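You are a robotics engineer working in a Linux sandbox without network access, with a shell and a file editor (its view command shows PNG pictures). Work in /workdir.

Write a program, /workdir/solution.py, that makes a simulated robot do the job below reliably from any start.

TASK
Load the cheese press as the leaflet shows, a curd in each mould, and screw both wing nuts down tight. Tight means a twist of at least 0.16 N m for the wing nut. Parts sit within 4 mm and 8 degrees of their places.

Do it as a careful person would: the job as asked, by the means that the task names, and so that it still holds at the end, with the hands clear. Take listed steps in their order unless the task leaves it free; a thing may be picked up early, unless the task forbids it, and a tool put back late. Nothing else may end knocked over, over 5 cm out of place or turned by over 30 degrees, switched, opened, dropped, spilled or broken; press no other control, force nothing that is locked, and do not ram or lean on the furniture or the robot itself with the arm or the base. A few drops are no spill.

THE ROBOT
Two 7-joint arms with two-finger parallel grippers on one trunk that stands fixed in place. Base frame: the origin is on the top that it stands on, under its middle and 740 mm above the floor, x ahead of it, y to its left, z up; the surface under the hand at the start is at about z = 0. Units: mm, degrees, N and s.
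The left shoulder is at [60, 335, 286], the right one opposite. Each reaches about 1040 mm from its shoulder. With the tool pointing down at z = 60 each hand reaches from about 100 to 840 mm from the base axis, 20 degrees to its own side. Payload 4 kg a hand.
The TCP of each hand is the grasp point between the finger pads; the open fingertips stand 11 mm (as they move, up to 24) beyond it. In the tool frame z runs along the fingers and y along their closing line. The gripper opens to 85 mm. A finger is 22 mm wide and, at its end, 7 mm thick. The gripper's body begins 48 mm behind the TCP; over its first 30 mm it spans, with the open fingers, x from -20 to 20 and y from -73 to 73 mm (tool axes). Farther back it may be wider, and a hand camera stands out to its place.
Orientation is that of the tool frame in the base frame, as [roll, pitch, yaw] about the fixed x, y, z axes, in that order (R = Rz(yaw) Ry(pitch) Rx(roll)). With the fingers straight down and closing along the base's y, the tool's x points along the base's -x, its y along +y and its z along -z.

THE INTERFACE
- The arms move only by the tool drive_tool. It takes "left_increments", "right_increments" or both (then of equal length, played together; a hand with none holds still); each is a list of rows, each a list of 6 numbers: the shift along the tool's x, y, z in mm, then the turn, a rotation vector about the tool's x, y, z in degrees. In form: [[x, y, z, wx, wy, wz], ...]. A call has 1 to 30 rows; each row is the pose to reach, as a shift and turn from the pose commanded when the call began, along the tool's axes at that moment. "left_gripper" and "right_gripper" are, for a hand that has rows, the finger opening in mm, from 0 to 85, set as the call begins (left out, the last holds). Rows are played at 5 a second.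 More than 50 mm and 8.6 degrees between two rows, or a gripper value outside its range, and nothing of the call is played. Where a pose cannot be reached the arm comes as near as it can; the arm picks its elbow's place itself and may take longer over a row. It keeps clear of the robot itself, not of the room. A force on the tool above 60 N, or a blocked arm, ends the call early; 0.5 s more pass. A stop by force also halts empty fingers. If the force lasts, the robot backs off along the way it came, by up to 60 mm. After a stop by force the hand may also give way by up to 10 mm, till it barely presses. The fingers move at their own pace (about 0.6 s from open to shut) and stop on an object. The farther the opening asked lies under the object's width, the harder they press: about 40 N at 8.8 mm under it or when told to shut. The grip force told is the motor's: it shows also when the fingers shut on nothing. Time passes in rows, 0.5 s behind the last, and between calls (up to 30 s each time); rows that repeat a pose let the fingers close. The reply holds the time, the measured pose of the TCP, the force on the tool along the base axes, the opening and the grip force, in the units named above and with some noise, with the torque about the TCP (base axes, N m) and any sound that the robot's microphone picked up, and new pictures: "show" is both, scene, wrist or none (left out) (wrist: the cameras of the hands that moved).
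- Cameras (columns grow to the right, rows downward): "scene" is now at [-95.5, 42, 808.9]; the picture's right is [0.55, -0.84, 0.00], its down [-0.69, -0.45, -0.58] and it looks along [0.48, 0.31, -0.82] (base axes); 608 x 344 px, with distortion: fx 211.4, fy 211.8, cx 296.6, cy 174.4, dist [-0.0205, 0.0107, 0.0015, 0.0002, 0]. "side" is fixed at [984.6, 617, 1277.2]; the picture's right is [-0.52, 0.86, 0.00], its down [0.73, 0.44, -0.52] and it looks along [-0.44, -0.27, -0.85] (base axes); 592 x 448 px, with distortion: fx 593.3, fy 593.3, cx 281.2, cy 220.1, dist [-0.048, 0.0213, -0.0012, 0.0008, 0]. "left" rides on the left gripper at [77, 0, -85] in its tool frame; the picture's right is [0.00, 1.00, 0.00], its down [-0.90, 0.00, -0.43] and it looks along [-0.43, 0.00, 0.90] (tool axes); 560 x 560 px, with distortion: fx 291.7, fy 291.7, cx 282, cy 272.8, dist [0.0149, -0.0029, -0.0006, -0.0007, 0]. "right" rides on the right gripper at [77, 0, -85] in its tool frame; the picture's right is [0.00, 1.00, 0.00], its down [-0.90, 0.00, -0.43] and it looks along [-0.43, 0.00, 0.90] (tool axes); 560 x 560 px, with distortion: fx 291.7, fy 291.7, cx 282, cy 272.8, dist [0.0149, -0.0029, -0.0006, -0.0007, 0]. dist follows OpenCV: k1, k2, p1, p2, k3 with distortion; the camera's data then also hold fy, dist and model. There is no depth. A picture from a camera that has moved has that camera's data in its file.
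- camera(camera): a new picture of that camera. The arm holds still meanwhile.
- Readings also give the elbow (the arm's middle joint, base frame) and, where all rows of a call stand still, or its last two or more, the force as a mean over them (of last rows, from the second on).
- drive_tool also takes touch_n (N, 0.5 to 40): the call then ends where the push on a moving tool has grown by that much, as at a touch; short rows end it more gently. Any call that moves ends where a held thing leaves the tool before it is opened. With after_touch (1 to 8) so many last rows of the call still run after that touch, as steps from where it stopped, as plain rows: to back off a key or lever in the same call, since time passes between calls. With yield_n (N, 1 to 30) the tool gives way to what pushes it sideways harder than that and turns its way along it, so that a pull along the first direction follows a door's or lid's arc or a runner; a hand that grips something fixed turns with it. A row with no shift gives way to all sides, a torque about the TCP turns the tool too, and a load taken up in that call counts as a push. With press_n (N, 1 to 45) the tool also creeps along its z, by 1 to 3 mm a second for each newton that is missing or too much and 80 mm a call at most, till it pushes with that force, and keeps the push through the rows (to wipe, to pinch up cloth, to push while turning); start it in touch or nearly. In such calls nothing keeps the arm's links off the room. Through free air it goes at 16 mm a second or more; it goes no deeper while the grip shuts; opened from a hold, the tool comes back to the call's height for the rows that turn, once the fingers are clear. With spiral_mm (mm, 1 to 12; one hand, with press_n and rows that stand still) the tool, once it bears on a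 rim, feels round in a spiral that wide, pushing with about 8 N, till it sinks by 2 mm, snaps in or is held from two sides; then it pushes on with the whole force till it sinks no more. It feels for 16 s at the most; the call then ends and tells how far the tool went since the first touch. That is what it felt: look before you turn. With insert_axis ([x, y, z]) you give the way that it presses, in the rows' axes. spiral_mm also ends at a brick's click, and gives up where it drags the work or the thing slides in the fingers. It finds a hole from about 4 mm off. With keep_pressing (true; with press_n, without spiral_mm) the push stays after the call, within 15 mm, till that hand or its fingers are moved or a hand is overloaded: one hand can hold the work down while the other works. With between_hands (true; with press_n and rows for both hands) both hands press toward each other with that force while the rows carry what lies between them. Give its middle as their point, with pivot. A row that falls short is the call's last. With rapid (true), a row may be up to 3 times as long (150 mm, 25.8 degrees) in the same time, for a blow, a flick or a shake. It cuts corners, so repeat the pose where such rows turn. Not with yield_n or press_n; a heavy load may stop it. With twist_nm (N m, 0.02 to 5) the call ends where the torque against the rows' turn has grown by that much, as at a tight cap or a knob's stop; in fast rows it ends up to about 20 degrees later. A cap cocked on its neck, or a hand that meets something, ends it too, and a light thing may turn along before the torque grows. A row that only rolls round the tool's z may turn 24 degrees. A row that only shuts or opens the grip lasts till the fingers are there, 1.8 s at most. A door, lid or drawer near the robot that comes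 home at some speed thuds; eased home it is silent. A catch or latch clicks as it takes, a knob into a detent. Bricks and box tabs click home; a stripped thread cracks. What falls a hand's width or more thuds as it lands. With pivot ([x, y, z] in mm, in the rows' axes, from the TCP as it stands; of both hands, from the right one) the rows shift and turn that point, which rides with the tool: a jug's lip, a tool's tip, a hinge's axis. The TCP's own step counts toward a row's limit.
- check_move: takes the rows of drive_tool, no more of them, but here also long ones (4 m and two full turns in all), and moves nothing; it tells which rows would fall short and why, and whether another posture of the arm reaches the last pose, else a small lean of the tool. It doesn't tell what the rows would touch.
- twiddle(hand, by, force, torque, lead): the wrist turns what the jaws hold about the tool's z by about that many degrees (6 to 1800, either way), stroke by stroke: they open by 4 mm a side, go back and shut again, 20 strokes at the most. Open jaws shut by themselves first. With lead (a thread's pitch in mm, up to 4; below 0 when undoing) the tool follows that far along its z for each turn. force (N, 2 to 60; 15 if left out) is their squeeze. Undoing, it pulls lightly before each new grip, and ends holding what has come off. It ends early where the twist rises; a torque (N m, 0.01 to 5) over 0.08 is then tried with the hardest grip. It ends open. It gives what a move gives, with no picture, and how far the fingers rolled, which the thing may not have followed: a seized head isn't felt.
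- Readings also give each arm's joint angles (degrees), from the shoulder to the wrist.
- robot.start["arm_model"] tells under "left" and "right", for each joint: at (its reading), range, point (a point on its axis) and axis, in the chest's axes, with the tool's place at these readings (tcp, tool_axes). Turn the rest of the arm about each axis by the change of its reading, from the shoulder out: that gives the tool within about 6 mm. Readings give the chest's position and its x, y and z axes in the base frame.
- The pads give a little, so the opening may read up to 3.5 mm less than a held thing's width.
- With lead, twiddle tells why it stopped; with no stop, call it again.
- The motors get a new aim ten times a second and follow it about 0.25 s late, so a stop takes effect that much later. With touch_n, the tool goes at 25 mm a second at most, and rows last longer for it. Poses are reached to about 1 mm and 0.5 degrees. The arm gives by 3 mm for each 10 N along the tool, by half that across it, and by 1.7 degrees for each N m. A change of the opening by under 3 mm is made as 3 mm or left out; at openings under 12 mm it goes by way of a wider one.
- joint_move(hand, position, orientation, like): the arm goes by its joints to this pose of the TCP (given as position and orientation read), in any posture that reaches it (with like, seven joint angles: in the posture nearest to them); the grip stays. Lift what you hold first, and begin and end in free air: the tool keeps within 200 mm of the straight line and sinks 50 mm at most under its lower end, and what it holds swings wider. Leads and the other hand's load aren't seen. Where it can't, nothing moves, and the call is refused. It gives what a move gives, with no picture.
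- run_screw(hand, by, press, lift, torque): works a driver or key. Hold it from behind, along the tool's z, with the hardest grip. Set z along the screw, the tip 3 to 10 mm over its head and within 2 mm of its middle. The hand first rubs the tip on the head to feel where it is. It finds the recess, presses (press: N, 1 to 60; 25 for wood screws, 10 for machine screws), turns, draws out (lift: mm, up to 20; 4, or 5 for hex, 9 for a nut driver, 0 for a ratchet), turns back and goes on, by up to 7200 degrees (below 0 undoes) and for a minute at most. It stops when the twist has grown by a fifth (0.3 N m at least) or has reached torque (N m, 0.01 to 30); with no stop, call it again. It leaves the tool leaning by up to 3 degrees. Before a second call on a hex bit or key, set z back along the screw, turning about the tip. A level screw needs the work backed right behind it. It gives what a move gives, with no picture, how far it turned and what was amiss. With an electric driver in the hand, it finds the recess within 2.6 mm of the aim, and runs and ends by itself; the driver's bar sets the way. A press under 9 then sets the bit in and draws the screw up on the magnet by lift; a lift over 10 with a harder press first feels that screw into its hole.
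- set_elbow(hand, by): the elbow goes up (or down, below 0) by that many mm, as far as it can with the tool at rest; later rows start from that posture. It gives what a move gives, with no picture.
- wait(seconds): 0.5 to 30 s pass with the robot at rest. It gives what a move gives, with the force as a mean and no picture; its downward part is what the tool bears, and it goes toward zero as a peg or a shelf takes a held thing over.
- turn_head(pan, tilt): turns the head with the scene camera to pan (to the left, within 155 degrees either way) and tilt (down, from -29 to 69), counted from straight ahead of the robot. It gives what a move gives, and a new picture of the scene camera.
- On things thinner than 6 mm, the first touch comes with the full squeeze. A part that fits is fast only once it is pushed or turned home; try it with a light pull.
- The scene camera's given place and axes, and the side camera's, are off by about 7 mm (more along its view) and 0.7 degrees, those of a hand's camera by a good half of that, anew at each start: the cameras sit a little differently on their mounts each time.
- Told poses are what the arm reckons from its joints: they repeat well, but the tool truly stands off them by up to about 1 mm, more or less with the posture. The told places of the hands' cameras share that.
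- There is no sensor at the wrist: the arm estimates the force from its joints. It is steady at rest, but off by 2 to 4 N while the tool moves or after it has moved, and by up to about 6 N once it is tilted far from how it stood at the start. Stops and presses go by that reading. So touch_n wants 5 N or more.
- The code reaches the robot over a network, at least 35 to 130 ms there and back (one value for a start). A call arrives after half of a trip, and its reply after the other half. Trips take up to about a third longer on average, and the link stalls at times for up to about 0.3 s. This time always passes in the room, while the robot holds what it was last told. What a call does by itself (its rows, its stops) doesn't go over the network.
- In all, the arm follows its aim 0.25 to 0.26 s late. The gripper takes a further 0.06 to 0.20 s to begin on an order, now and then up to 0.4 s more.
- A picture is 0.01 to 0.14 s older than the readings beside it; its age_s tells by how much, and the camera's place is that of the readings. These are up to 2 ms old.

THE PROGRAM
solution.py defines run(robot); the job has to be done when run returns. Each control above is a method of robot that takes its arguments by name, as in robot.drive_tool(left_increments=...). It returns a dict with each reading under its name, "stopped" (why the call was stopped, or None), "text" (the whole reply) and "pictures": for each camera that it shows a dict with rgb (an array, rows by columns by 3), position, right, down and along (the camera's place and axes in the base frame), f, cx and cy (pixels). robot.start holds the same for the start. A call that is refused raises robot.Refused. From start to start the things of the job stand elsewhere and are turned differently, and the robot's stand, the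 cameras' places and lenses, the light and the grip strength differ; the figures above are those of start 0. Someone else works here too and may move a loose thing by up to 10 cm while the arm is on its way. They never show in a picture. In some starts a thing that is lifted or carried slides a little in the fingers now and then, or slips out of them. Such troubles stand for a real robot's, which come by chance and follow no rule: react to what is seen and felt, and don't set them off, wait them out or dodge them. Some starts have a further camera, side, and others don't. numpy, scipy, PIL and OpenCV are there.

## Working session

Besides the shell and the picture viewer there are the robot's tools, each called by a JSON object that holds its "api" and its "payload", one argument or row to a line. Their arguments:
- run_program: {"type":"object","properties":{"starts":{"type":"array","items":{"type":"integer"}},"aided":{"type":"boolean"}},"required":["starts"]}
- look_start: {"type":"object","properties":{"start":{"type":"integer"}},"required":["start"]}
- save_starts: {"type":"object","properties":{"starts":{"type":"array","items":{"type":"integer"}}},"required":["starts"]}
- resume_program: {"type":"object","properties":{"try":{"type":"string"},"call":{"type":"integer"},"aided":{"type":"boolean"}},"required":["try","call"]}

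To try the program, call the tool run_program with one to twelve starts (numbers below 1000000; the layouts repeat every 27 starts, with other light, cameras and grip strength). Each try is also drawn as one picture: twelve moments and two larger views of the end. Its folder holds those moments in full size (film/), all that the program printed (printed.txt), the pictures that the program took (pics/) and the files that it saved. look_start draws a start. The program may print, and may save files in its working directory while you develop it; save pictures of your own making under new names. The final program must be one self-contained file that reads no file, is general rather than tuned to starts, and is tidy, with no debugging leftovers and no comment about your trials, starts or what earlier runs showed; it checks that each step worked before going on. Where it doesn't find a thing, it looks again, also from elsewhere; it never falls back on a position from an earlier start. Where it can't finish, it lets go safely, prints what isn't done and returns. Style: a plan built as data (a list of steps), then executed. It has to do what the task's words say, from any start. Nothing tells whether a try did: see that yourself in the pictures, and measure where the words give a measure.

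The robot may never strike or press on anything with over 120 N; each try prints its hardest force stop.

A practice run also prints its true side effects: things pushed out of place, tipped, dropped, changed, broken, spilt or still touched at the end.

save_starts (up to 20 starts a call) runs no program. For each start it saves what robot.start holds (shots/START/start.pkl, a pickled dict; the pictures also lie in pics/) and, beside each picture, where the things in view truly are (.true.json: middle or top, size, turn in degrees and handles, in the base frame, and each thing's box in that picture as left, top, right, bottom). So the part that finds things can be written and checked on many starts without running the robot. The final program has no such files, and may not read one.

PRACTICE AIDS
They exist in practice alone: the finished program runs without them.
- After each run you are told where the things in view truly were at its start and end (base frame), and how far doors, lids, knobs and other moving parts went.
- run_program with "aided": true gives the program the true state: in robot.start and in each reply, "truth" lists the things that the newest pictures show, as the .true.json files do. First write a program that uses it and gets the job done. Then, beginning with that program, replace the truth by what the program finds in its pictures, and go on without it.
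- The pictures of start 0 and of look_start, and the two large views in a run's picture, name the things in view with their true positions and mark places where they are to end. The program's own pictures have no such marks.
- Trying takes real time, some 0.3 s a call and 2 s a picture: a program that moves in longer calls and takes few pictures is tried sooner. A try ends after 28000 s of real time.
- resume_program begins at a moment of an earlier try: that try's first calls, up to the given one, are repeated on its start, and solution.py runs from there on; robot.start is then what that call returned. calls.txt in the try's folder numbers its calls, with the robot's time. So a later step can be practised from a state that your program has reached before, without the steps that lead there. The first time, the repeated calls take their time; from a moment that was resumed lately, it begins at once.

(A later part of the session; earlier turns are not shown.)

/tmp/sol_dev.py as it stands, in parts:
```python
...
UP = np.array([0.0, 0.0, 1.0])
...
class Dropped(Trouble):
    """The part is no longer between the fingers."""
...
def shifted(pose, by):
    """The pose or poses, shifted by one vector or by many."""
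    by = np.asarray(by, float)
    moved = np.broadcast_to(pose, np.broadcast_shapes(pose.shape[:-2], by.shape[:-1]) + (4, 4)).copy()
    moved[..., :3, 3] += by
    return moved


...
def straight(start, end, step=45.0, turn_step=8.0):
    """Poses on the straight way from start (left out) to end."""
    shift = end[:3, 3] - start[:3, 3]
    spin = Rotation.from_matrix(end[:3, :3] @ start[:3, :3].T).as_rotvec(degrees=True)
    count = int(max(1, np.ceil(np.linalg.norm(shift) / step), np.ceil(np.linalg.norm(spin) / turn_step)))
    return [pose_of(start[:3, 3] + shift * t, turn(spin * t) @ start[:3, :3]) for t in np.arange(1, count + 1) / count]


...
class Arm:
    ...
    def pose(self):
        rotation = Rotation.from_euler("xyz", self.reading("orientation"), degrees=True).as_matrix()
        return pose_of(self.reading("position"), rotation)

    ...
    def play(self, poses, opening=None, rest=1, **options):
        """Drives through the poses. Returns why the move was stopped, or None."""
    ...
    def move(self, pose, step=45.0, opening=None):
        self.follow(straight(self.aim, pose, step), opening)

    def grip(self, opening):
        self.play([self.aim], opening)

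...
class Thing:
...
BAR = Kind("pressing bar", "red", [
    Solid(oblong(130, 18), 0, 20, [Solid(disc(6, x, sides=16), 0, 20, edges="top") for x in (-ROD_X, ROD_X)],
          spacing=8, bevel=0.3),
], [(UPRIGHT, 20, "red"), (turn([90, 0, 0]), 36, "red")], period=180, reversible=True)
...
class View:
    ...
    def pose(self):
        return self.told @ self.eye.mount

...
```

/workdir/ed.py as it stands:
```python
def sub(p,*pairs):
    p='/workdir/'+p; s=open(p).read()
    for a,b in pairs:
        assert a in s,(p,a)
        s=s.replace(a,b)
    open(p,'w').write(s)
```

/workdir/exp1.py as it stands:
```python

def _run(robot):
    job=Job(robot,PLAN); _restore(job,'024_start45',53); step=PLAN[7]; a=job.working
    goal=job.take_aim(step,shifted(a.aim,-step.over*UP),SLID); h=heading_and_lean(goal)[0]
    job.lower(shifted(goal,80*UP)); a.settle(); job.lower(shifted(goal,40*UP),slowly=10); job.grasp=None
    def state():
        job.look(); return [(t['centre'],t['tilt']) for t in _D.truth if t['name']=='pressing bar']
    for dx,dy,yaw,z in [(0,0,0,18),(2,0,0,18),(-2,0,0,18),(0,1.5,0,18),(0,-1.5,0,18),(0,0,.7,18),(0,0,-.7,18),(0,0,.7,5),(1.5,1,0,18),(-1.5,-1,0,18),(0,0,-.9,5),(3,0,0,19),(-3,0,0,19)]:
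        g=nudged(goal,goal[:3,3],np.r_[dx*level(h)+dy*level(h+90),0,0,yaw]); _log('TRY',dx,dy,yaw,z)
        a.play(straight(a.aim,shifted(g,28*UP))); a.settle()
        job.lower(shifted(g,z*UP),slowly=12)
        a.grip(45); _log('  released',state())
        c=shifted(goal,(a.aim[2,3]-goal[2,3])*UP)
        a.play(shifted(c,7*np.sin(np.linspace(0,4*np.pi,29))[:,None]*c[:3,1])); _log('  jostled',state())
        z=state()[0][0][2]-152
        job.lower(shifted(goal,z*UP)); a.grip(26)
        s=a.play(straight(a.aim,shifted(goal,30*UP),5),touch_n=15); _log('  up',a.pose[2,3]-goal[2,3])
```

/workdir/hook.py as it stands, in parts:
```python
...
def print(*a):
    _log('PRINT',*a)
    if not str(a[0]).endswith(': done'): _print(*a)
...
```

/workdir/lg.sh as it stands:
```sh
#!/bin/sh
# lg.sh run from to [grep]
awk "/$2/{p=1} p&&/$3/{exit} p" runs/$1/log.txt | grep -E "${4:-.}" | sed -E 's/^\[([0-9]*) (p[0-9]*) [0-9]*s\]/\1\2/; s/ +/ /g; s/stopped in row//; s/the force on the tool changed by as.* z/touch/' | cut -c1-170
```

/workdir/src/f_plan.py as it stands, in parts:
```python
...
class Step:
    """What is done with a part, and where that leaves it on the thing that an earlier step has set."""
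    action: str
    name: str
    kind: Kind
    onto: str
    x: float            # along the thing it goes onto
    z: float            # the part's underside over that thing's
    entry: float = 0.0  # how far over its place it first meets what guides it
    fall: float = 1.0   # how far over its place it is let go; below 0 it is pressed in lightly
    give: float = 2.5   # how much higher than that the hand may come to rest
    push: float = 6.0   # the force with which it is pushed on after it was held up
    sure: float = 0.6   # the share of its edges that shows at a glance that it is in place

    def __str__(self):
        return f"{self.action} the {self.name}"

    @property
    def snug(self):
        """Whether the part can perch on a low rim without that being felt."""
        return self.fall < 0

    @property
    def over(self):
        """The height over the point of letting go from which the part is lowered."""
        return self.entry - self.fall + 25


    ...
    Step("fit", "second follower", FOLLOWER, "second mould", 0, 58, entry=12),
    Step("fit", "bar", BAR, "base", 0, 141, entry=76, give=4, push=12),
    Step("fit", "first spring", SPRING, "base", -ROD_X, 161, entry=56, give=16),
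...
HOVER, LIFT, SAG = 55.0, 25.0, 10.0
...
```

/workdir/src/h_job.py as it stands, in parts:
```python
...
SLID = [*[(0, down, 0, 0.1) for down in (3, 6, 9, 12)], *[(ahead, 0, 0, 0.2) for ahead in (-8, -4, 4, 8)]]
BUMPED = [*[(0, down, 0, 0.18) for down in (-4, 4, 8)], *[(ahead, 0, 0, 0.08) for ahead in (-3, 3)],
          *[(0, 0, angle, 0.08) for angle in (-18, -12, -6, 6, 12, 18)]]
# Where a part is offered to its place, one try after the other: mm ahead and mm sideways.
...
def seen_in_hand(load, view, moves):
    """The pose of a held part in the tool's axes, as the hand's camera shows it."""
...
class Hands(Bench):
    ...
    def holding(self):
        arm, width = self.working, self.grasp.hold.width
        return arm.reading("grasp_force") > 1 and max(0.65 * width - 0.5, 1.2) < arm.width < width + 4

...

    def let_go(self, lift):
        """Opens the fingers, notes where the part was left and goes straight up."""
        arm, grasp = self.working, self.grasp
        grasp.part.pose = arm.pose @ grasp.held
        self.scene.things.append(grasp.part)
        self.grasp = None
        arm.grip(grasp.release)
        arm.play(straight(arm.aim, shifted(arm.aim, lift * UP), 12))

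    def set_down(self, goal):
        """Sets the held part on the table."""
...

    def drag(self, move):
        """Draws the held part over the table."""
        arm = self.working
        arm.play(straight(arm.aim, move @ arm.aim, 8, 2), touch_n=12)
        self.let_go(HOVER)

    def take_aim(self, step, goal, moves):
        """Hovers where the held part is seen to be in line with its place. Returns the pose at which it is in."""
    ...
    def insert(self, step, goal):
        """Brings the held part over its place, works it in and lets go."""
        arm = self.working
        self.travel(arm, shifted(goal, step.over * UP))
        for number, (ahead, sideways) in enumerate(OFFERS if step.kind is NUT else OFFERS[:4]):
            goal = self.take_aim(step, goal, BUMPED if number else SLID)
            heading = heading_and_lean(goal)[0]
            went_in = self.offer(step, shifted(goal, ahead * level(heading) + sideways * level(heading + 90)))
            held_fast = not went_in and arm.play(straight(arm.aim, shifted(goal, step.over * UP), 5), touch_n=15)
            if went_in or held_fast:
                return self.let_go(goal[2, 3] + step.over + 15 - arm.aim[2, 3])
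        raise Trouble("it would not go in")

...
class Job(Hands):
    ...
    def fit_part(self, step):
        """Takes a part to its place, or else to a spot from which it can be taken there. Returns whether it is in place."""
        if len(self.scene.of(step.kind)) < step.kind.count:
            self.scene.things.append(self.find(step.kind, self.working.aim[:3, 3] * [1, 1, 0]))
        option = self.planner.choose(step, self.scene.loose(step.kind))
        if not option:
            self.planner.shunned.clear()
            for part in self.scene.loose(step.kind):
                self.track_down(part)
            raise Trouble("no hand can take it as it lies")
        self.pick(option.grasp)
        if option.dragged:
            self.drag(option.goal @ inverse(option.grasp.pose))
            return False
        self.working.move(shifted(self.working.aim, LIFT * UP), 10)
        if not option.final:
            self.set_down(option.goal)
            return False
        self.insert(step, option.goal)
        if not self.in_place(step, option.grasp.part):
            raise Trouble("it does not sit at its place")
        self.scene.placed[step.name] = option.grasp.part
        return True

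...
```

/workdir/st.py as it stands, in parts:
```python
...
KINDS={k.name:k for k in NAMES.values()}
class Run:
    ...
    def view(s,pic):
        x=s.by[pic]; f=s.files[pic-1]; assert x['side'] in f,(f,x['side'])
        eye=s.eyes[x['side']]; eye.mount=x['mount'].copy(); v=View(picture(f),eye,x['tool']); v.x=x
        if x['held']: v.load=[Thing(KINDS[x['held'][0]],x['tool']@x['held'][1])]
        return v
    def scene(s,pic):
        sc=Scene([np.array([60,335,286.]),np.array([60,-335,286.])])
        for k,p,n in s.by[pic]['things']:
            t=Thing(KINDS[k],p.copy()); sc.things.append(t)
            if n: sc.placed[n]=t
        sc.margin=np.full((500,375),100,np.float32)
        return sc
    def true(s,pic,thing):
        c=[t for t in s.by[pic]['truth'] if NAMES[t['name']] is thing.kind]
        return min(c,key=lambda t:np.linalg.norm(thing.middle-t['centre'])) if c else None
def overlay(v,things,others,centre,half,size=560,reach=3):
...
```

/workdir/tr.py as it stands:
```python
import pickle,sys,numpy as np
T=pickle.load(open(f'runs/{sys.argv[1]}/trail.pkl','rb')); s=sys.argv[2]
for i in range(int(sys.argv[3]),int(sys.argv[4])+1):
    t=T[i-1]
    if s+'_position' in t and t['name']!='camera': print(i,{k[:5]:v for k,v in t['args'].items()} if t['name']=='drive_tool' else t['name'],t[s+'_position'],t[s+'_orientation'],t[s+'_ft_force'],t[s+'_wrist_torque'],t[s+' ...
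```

```bash
cd /workdir; ./lg.sh 031_start45 "TRY" "Traceback" "TRY|lower|rele|up|jost" | cut -c1-80 | sed -E "s/\{'slowly': ([0-9]*)\}//; s/^[0-9]*p[0-9]* //; s/ F .*//" | tr '\n' ';' | sed 's/TRY/\nTRY/g'
```

```text
TRY 0 0 0 18;lower  3.46;released [([267.0, 217.0, 171.0], 0)];jostled [([266.0, 216.0, 151.0], 0)];up 29.96;
TRY 2 0 0 18;lower  0.00;released [([268.0, 215.0, 151.0], 0)];jostled [([268.0, 215.0, 151.0], 0)];up 29.96;
TRY -2 0 0 18;lower  0.00;released [([267.0, 217.0, 171.0], 0)];jostled [([267.0, 216.0, 151.0], 0)];up 29.76;
TRY 0 1.50 0 18;lower  0.00;released [([268.0, 217.0, 171.0], 0)];jostled [([267.0, 216.0, 151.0], 0)];up 29.76;
TRY 0 -1.50 0 18;lower  0.00;released [([265.0, 216.0, 171.0], 0)];jostled [([267.0, 215.0, 151.0], 0)];up 30.36;
TRY 0 0 0.70 18;lower  0.00;released [([268.0, 215.0, 171.0], 0)];jostled [([267.0, 215.0, 151.0], 0)];up 29.96;
TRY 0 0 -0.70 18;lower  0.00;released [([266.0, 216.0, 151.0], 0)];jostled [([266.0, 216.0, 151.0], 0)];up 28.36;
TRY 0 0 0.70 5;lower  5.96;released [([268.0, 216.0, 163.0], 4)];jostled [([268.0, 216.0, 163.0], 4)];up 30.36;
TRY 1.50 1 0 18;lower  1.16;released [([267.0, 214.0, 151.0], 0)];jostled [([267.0, 214.0, 151.0], 0)];up 29.96;
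TRY -1.50 -1 0 18;lower  0.00;released [([266.0, 215.0, 151.0], 0)];jostled [([266.0, 215.0, 151.0], 0)];up 30.26;
TRY 0 0 -0.90 5;lower  5.56;released [([268.0, 215.0, 163.0], 4)];jostled [([268.0, 215.0, 163.0], 4)];up 29.46;
TRY 3 0 0 19;lower  8.86;released [([267.0, 214.0, 180.0], 4)];jostled [([266.0, 214.0, 151.0], 0)];up 30.56;
TRY -3 0 0 19;lower  0.00;released [([267.0, 215.0, 151.0], 0)];jostled [([267.0, 215.0, 151.0], 0)];up 30.16;
```

```bash
cd /workdir
python - <<'E'
from ed import sub
sub('src/f_plan.py',('entry=76, give=4, push=12)','entry=76, fall=18.5, give=12, push=12, jostle=7)'),
('''    sure: float = 0.6 ''','''    jostle: float = 0.0  # how far the open fingers then go to and fro to shake it down
    sure: float = 0.6 '''))
sub('src/h_job.py',
('''BUMPED = [*[(0, down, 0, 0.18) for down in (-4, 4, 8)], *[(ahead, 0, 0, 0.08) for ahead in (-3, 3)],
          *[(0, 0, angle, 0.08) for angle in (-18, -12, -6, 6, 12, 18)]]''',
'''BUMPED = [*[(0, down, 0, 0.18) for down in (-4, 4, 8)], *[(ahead, 0, 0, 0.08) for ahead in (-3, 3)]]
SWUNG = [(0, 0, angle, 0.08) for angle in (-18, -12, -6, 6, 12, 18)]'''),
('''goal = self.take_aim(step, goal, BUMPED if number else SLID)''','''goal = self.take_aim(step, goal, BUMPED + SWUNG if number else SLID + SWUNG if step.kind is BAR else SLID)'''),
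('''    def let_go(self, lift):''','''    def let_go(self, lift, jostle=0.0):'''),
('''        arm.grip(grasp.release)
        arm.play(straight''','''        arm.grip(grasp.release)
        if jostle:
            arm.play(shifted(arm.aim, jostle * np.sin(np.linspace(0, 4 * np.pi, 29))[:, None] * arm.aim[:3, 1]))
        arm.play(straight'''),
('''return self.let_go(goal[2, 3] + step.over + 15 - arm.aim[2, 3])''','''return self.let_go(goal[2, 3] + step.over + 15 - arm.aim[2, 3], step.jostle)'''),
('''    def drag(self, move):''','''    def lift(self):
        """Lifts the gripped part clear of what it lies on."""
        arm = self.working
        arm.play(straight(arm.aim, shifted(arm.aim, LIFT * UP), 10))
        if not self.holding():
            raise Dropped("it slipped out of the fingers")

    def drag(self, move):'''),
('''        self.working.move(shifted(self.working.aim, LIFT * UP), 10)
''','''        self.lift()
'''))
E
python tr.py 024_start53 right 294 298; ./lg.sh 024_start53 "324 p57" "345 p60" "press"; ./lg.sh 024_start51 "fit the first washer" "picked"; ./lg.sh 024_start47 "fit the second wing" "thread" "plan|refine|lower|picked|PRINT|search"; python - <<'E'
from st import *
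R=Run('024_start44'); v=R.view(59); k,h=v.x['held']; L=Thing(KINDS[k],h); p=seen_in_hand(L,v,SLID+SWUNG); print(Thing(BAR,v.tool@p).tilt,Thing(BAR,v.tool@p).middle,R.true(59,Thing(BAR,v.tool@p))['centre'])
R=Run('024_start53'); v=R.view(57); sc=R.scene(57)
cv2.imwrite('/tmp/v.png',overlay(v,list(sc.placed.values()),[],v.pose[:3,3]+100*v.pose[:3,2],280,size=700))
E
```

```text
294 {} [654.3, -411.1, 51.2] [-179.9, -0.1, -34.4] [0.9, 1.1, -2.5] [-0.11, 0.13, -0.02] 36.0 
296 {} [597.9, -358.1, 239.2] [180.0, 0.1, -30.4] [1.2, 1.1, -1.9] [-0.15, 0.26, 0.03] 36.0 
297 {} [484.1, -286.8, 208.5] [-179.9, -0.5, -22.1] [10.8, -2.4, 4.3] [-0.07, 0.26, 0.03] 36.0 
324p57 press False 0.00/0.00 0.00/0.00 press base d [0. 0.] err [-0.8 -0.3 0. ] ttilt 0 dyaw 0.3
324p57 PRINT fit the bar: the press base is not where it was
392p63 ===== fit the first washer
392p63 plan right [ 391.2 -584.4 4. ] tilt 0 hl [-142.7 12. ] final hl [-85.5 12. ] 0.51
397p64 refine washer 0.90 [ 0.4 0.7 -0. ] tilt 0.00 err [-0.4 0.4 0. ] ttilt 0
399p65 refine washer 0.88 [0.4 0.1 0. ] tilt 0.00 err [-0. 0.5 0. ] ttilt 0
407p65 PRINT fit the first washer: the fingers did not get hold of it
421p68 search washer 3 160 (array([ 319.2, -602.6, 3.8]), 3, np.float64(0.95), np.float64(0.82), 'err [-0.8 -0.6 -0.2] ttilt 0')
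421p68 ===== fit the first washer
421p68 plan right [ 319.2 -602.6 3.8] tilt 3 hl [-146.7 14.6] final hl [-82.8 12. ] 0.56
428p69 refine washer 0.90 [0.4 0.3 0.2] tilt 0.00 err [-0.4 -0.3 0. ] ttilt 0
430p70 refine washer 0.89 [0.2 0.4 0. ] tilt 0.00 err [-0.2 0.1 0. ] ttilt 0
527p72 plan left [ 91.3 126.5 9.6] tilt 90 hl [ -2.1 -24. ] [483.9 116.1 27.7] hl [-45. -24.] 11.05
536p73 refine wing nut 0.76 [-0.6 -0.8 -0. ] tilt 90.00 err [-1.3 -0.3 -0.4] ttilt 90 dyaw -0.2
538p74 refine wing nut 0.75 [0.4 0.3 0. ] tilt 90.00 err [-0.9 -0.1 -0.4] ttilt 90 dyaw -0.4
549p74 PRINT fit the second wing nut: the fingers did not get hold of it
568p77 search wing nut 3 160 (array([ 91.8, 123.2, 10.4]), 89, np.float64(0.89), np.float64(0.4), 'err [-0.2 0.2 0.4] ttilt 90 dyaw -0.1')
568p77 plan right [ 91.8 123.2 10.4] tilt 89 hl [86.9 0. ] [ 98.1 126.8 22.2] hl [-150. 1.2] 10.58
579p78 refine wing nut 0.80 [-0.1 0.7 -0.8] tilt 90.00 err [-0.2 0.8 -0.4] ttilt 90 dyaw 0.0
581p79 refine wing nut 0.77 [ 0.3 -0. 0. ] tilt 90.00 err [ 0. 0.8 -0.4] ttilt 90 dyaw 0.1
587p79 picked w 47.50 F 33.20 strain 25.10
596p79 plan left [ 92.1 123. 9.5] tilt 90 hl [ 29.8 -45. ] [476.2 105.9 25.8] hl [75. 45.] 9.09
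606p80 refine wing nut 0.75 [-0.5 -1.4 0.1] tilt 90.00 err [-0.4 -0.4 -0.4] ttilt 90 dyaw 0.5
608p81 refine wing nut 0.78 [-0.2 -0.1 -0. ] tilt 90.00 err [-0.7 -0.5 -0.4] ttilt 90 dyaw 0.1
616p81 picked w 48.10 F 33.50 strain 17.40
625p81 plan left [480.4 119.5 12. ] tilt 0 hl [-15.3 0. ] final hl [99.9 0. ] 0.49
630p82 refine wing nut 0.74 [-0.3 0.2 0. ] tilt 0.00 err [ 0. -0.3 0. ] ttilt 0 dyaw 0.9
632p83 refine wing nut 0.68 [-0.3 -0. 0. ] tilt 0.00 err [-0.2 -0.2 0. ] ttilt 0 dyaw 0.7
639p83 picked w 19.20 F 38.10 strain 23.30
647p84 lower {'slowly': 9} 3.81 F [1.3, -1.9, 0.1]
14.50998649346372 [ 366.12 -173.33  251.56] [367.0, -177.0, 253.0]
```

View /tmp/v.png

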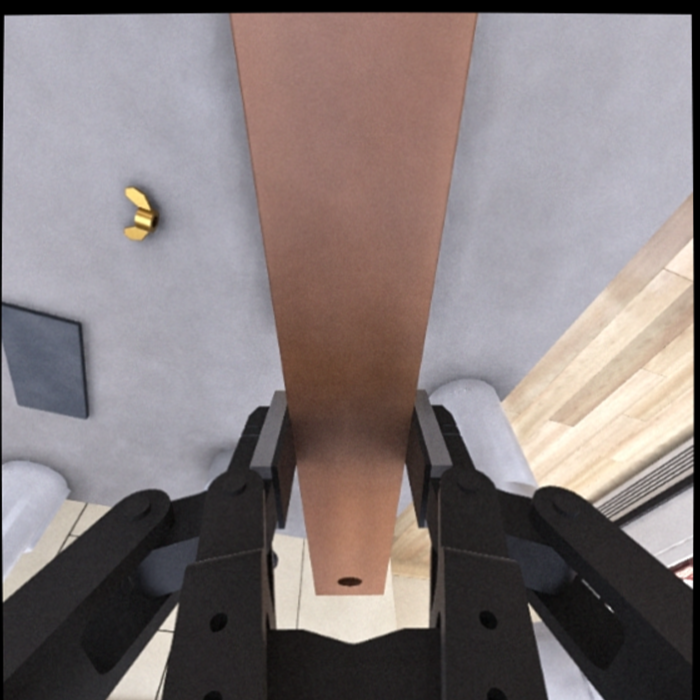

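```bash
cd /workdir && ls && wc -l src/*.py && cat build.sh
```

```text
bs.py
build.sh
cal1.py
cam.py
crops.py
cu.py
dbg1.py
dbg2.py
dev.py
e1.py
ed.py
ex.py
exlib.py
exp1.py
force.py
gp.py
hook.py
ih.py
ih2.py
ih3.py
inject.py
ins.py
lay.py
lay2.py
lg.sh
mo.py
mont.py
mv.py
par.sh
pics
resume.py
rf.py
runs
shots
sl.py
solution.py
src
src_old22
st.py
start0
stat1.py
stat2.py
sv.py
t_survey.py
tp1.py
tp2.py
tr.py
tv1.py
tv2.py
tv3.py
tv4.py
tv5.py
tv6.py
tv7.py
tv8.py
tz.py
ud.py
v
   122 src/a_head.py
   190 src/b_arm.py
   213 src/c_shapes.py
   318 src/d_vision.py
   232 src/e_scene.py
   609 src/f_plan.py
   145 src/g_bench.py
   357 src/h_job.py
  2186 total
#!/bin/sh
# build.sh [extra files]: concatenates the sources into solution.py
cd /workdir && cat src/*.py "$@" > solution.py
```

```bash
cd /workdir && cat src/a_head.py src/b_arm.py
```

```text
"""Load the cheese press and screw both wing nuts down.

The job is a list of steps (PLAN). For each step a part is found with the hand cameras, picked,
stood up or passed on by way of the table where that is needed, fitted, and then checked.
Units are mm, degrees, N and s; places are in the robot's base frame.
"""
from contextlib import contextmanager, suppress
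from copy import copy
from dataclasses import dataclass, replace
from functools import cached_property
from itertools import product

import cv2
import numpy as np
from scipy.spatial.transform import Rotation

UP = np.array([0.0, 0.0, 1.0])


class Trouble(Exception):
    """A move or a step did not go as planned."""


class Dropped(Trouble):
    """The part is no longer between the fingers."""


class Lost(Trouble):
    """A thing is nowhere to be seen on the table."""


# ---------------------------------------------------------------- geometry

def wrap(angle):
    return (angle + 180.0) % 360.0 - 180.0


def unit(v):
    return v / np.maximum(np.linalg.norm(v, axis=-1, keepdims=True), 1e-9)


def level(angle):
    """The horizontal unit vector with this bearing."""
    a = np.radians(angle)
    return np.stack([np.cos(a), np.sin(a), np.zeros_like(a)], -1)


def bearing(v):
    return np.degrees(np.arctan2(v[..., 1], v[..., 0]))


def turn(vector):
    """The rotation matrix of a rotation vector in degrees."""
    return Rotation.from_rotvec(np.array(vector, float), degrees=True).as_matrix()


def swing(a, b):
    """The rotation vector in degrees that takes one unit vector to another."""
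    normal = np.cross(a, b)
    return unit(normal) * np.degrees(np.arctan2(np.linalg.norm(normal), a @ b))


def angle_between(a, b):
    return float(np.degrees(Rotation.from_matrix(a.T @ b).magnitude()))


def pose_of(position=(0, 0, 0), rotation=np.eye(3)):
    pose = np.eye(4)
    pose[:3, :3], pose[:3, 3] = rotation, position
    return pose


def inverse(pose):
    return pose_of(-pose[:3, :3].T @ pose[:3, 3], pose[:3, :3].T)


def carry(pose, points):
    return np.asarray(points, float) @ pose[:3, :3].T + pose[:3, 3]


def shifted(pose, by):
    """The pose or poses, shifted by one vector or by many."""
    by = np.asarray(by, float)
    moved = np.broadcast_to(pose, np.broadcast_shapes(pose.shape[:-2], by.shape[:-1]) + (4, 4)).copy()
    moved[..., :3, 3] += by
    return moved


def nudged(pose, about, step):
    """The pose, shifted by step[:3] and turned by step[3:] about a point."""
    rotation = turn(step[3:])
    return pose_of(about + step[:3] + rotation @ (pose[:3, 3] - about), rotation @ pose[:3, :3])


def tool_axes(heading, lean):
    """Tool axes with a level closing line. The camera stands out toward the heading, and the
    fingers point that way by the lean."""
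    heading, lean = np.broadcast_arrays(np.asarray(heading, float), np.radians(lean))
    ahead, c, s = level(heading), np.cos(lean)[..., None], np.sin(lean)[..., None]
    return np.stack([ahead * c + UP * s, level(heading - 90), ahead * s - UP * c], -1)


def tool_pose(position, heading, lean=0.0):
    return pose_of(position, tool_axes(heading, lean))


def heading_and_lean(pose):
    return float(wrap(bearing(pose[:3, 1]) + 90)), float(np.degrees(np.arctan2(pose[2, 0], -pose[2, 2])))


def fingertip(opening):
    """How far the fingertips stand beyond the TCP at this opening."""
    return 11 + 0.93 * (np.sqrt(57.15 ** 2 - (opening / 2 - 4.9) ** 2) - 43)


def straight(start, end, step=45.0, turn_step=8.0):
    """Poses on the straight way from start (left out) to end."""
    shift = end[:3, 3] - start[:3, 3]
    spin = Rotation.from_matrix(end[:3, :3] @ start[:3, :3].T).as_rotvec(degrees=True)
    count = int(max(1, np.ceil(np.linalg.norm(shift) / step), np.ceil(np.linalg.norm(spin) / turn_step)))
    return [pose_of(start[:3, 3] + shift * t, turn(spin * t) @ start[:3, :3]) for t in np.arange(1, count + 1) / count]


# ---------------------------------------------------------------- the arms

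class Link:
    """The robot, with its latest readings."""

    def __init__(self, robot):
        self.robot, self.reply = robot, robot.start

    def call(self, name, **arguments):
        try:
            reply = getattr(self.robot, name)(**arguments)
        except self.robot.Refused as refusal:
            raise Trouble(f"{name} was refused: {refusal}") from None
        if "left_position" in reply:
            self.reply = reply
        return reply


class Arm:
    """One arm: what it can reach with its elbow up, and checked moves."""

    def __init__(self, link, side):
        self.link, self.side, self.mirror = link, side, 1 if side == "left" else -1
        start = link.robot.start
        model = start["arm_model"][side]
        points = np.array(model["point"]) + start["chest position"]
        self.shoulder = np.array([points[0, 0], points[0, 1], points[1, 2]])
        self.upper = np.linalg.norm(points[3] - points[1])
        self.fore = np.linalg.norm(points[5] - points[3])
        self.hand = np.linalg.norm(np.array(model["tcp"]) + start["chest position"] - points[5])
        self.aim = self.pose
        self.opening = 85.0
        self.parking = self.from_polar([310, self.mirror * 45, 350, -self.mirror * 30, 0])

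    def reading(self, name):
        return self.link.reply[f"{self.side}_{name}"]

    @property
    def pose(self):
        rotation = Rotation.from_euler("xyz", self.reading("orientation"), degrees=True).as_matrix()
        return pose_of(self.reading("position"), rotation)

    @property
    def width(self):
        return self.reading("gripper_width")

    def wrist(self, poses):
        return poses[..., :3, 3] - self.hand * poses[..., :3, 2]

    def posture(self, poses):
        """Joint angles and elbow places with the elbow up, and the distance from shoulder to wrist."""
        out = self.wrist(poses) - self.shoulder
        span, azimuth = np.linalg.norm(out, axis=-1), bearing(out)
        a, b = self.upper, self.fore
        lift = np.arccos(np.clip((a * a + span ** 2 - b * b) / (2 * a * span), -1, 1))
        pitch = np.arccos(out[..., 2] / span) - lift
        bend = np.arccos(np.clip((span ** 2 - a * a - b * b) / (2 * a * b), -1, 1))
        ahead, slope = level(azimuth), (pitch + bend)[..., None]
        elbow = self.shoulder + a * (ahead * np.sin(pitch)[..., None] + UP * np.cos(pitch)[..., None])
        forearm = np.stack([ahead * np.cos(slope) - UP * np.sin(slope), level(azimuth + 90),
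                            ahead * np.sin(slope) + UP * np.cos(slope)], -2)
        m = forearm @ poses[..., :3, :3]
        joints = [-self.mirror * np.radians(azimuth), pitch, np.zeros_like(pitch), bend,
                  self.mirror * np.arctan2(m[..., 1, 2], m[..., 0, 2]), np.arccos(np.clip(m[..., 2, 2], -1, 1)),
                  self.mirror * np.arctan2(-m[..., 2, 1], m[..., 2, 0])]
        return np.degrees(np.stack(joints, -1)), elbow, span

    def ease(self, poses):
        """How far the poses lie inside the arm's limits, in degrees or the like; below 0 is out of reach."""
        joints, _, span = self.posture(poses)
        joints = np.abs(joints)
        radius = np.linalg.norm((self.wrist(poses) - self.shoulder)[..., :2], axis=-1)
        return np.min([(span - 250) / 2, (self.upper + self.fore - 6 - span) / 2, (radius - 130) / 2,
                       135 - joints[..., 0], 140 - joints[..., 4], 113 - joints[..., 5], joints[..., 5] - 8,
                       160 - joints[..., 6]], axis=0)

    def rows(self, poses):
        steps = inverse(self.aim) @ np.array(poses)
        return np.hstack([steps[:, :3, 3], Rotation.from_matrix(steps[:, :3, :3]).as_rotvec(degrees=True)])

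    def play(self, poses, opening=None, rest=1, **options):
        """Drives through the poses. Returns why the move was stopped, or None."""
        poses = list(poses) + [poses[-1]] * rest
        if opening is not None:
            self.opening = options[f"{self.side}_gripper"] = float(opening)
        while poses:
            rows = self.rows(poses[:30])
            wide = np.flatnonzero(np.linalg.norm(rows[:, 3:], axis=1) > 170)
            count = wide[0] if len(wide) else len(rows)
            reply = self.link.call("drive_tool", **{f"{self.side}_increments": rows[:count].tolist()}, **options)
            options.pop(f"{self.side}_gripper", None)
            self.aim, poses = poses[count - 1], poses[count:]
            if reply["stopped"]:
                self.aim = self.pose
                return reply["stopped"]
            missed = np.linalg.norm(self.pose[:3, 3] - self.aim[:3, 3])
            if "press_n" in options:
                self.aim = shifted(self.aim, self.aim[:3, 2] * (inverse(self.aim) @ self.pose)[2, 3])
            elif missed > 6 or angle_between(self.pose[:3, :3], self.aim[:3, :3]) > 4:
                self.aim = self.pose
                return f"the {self.side} arm fell short by {missed:.0f} mm"
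        return None

    def follow(self, poses, opening=None, **options):
        """Drives through the poses, which is expected to go without a stop."""
        stopped = self.play(poses, opening, **options)
        if stopped:
            raise (Dropped if "left the tool" in stopped else Trouble)(stopped)

    def cruise(self, poses, opening=None):
        """Follows a long way in stages, and raises the elbow again where it has sagged."""
        for stage in np.array_split(np.array(poses), int(np.ceil(len(poses) / 14))):
            self.follow(stage, opening)
            opening, sag = None, self.posture(self.aim)[1][2] - self.reading("elbow")[2]
            if sag > 15:
                with suppress(Trouble):
                    self.link.call("set_elbow", hand=self.side, by=float(sag))

    def move(self, pose, step=45.0, opening=None):
        self.follow(straight(self.aim, pose, step), opening)

    def grip(self, opening):
        self.play([self.aim], opening)

    def roll(self, by, step, **options):
        """Turns the hand about its own axis. Returns why that was stopped, or None."""
        count = max(1, int(np.ceil(abs(by) / step)))
        return self.play([self.aim @ pose_of(rotation=turn(by * (i + 1) / count * UP)) for i in range(count)], **options)

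    def settle(self, within=0.4):
        """Takes up what friction leaves between the aim and the hand."""
        goal = self.aim
        for _ in range(3):
            miss = goal[:3, 3] - self.pose[:3, 3]
            twist = Rotation.from_matrix(goal[:3, :3] @ self.pose[:3, :3].T).as_rotvec(degrees=True)
            if np.linalg.norm(miss) < within and np.linalg.norm(twist) < within:
                break
            self.follow([pose_of(goal[:3, 3] + 0.7 * miss, turn(0.7 * twist) @ goal[:3, :3])], rest=0)
            self.aim = goal

    def would_reach(self, poses):
        """Asks the robot whether it can follow these poses from where it stands."""
        keep = np.unique(np.linspace(0, len(poses) - 1, min(len(poses), 30)).round().astype(int))
        rows = self.rows([poses[i] for i in keep])
        if np.linalg.norm(rows[:, 3:], axis=1).max() > 170:
            return True
        try:
            return "fall short" not in self.link.call("check_move", **{f"{self.side}_increments": rows.tolist()})["text"]
        except Trouble:
            return True

    def strain(self):
        """How far the arm's posture has strayed from the one with the elbow up, in degrees."""
        return np.abs(np.array(self.reading("joint angles")) - self.posture(self.aim)[0]).max()

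    def swing_to(self, pose):
        """Goes by the joints to a pose high in free air and ends with the elbow up."""
        orientation = Rotation.from_matrix(pose[:3, :3]).as_euler("xyz", degrees=True)
        self.link.call("joint_move", hand=self.side, position=pose[:3, 3].tolist(),
                       orientation=orientation.tolist(), like=self.posture(pose)[0].tolist())
        self.aim = self.pose

    def polar(self, pose):
        """A pose as wrist radius, wrist azimuth, TCP height, heading from the azimuth, and lean."""
        out = self.wrist(pose) - self.shoulder
        heading, lean = heading_and_lean(pose)
        return np.array([np.hypot(*out[:2]), bearing(out), pose[2, 3], wrap(heading - bearing(out)), lean])

    def from_polar(self, values):
        radius, azimuth, height, twist, lean = np.moveaxis(np.asarray(values, float), -1, 0)
        poses = np.zeros(radius.shape + (4, 4))
        poses[..., :3, :3], poses[..., 3, 3] = tool_axes(azimuth + twist, lean), 1
        poses[..., :3, 3] = self.shoulder + radius[..., None] * level(azimuth) + self.hand * poses[..., :3, 2]
        poses[..., 2, 3] = height
        return poses

    def arc(self, start, end, step=45.0, turn_step=7.8):
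        """Poses from start to end that swing round the shoulder, so that the wrist doesn't wind up."""
        a, b = self.polar(start), self.polar(end)
        fine = self.from_polar(a + np.linspace(0, 1, 61)[:, None] * (b - a))
        turned = Rotation.from_matrix(fine[1:, :3, :3] @ fine[:-1, :3, :3].transpose(0, 2, 1)).magnitude()
        effort = np.maximum(np.linalg.norm(np.diff(fine[:, :3, 3], axis=0), axis=1) / step, np.degrees(turned) / turn_step)
        done = np.r_[0, np.cumsum(effort + 1e-6)]
        count = int(np.ceil(done[-1]))
        shares = np.interp(np.arange(1, count + 1) / count * done[-1], done, np.linspace(0, 1, 61))
        return list(self.from_polar(a + shares[:, None] * (b - a)))
```

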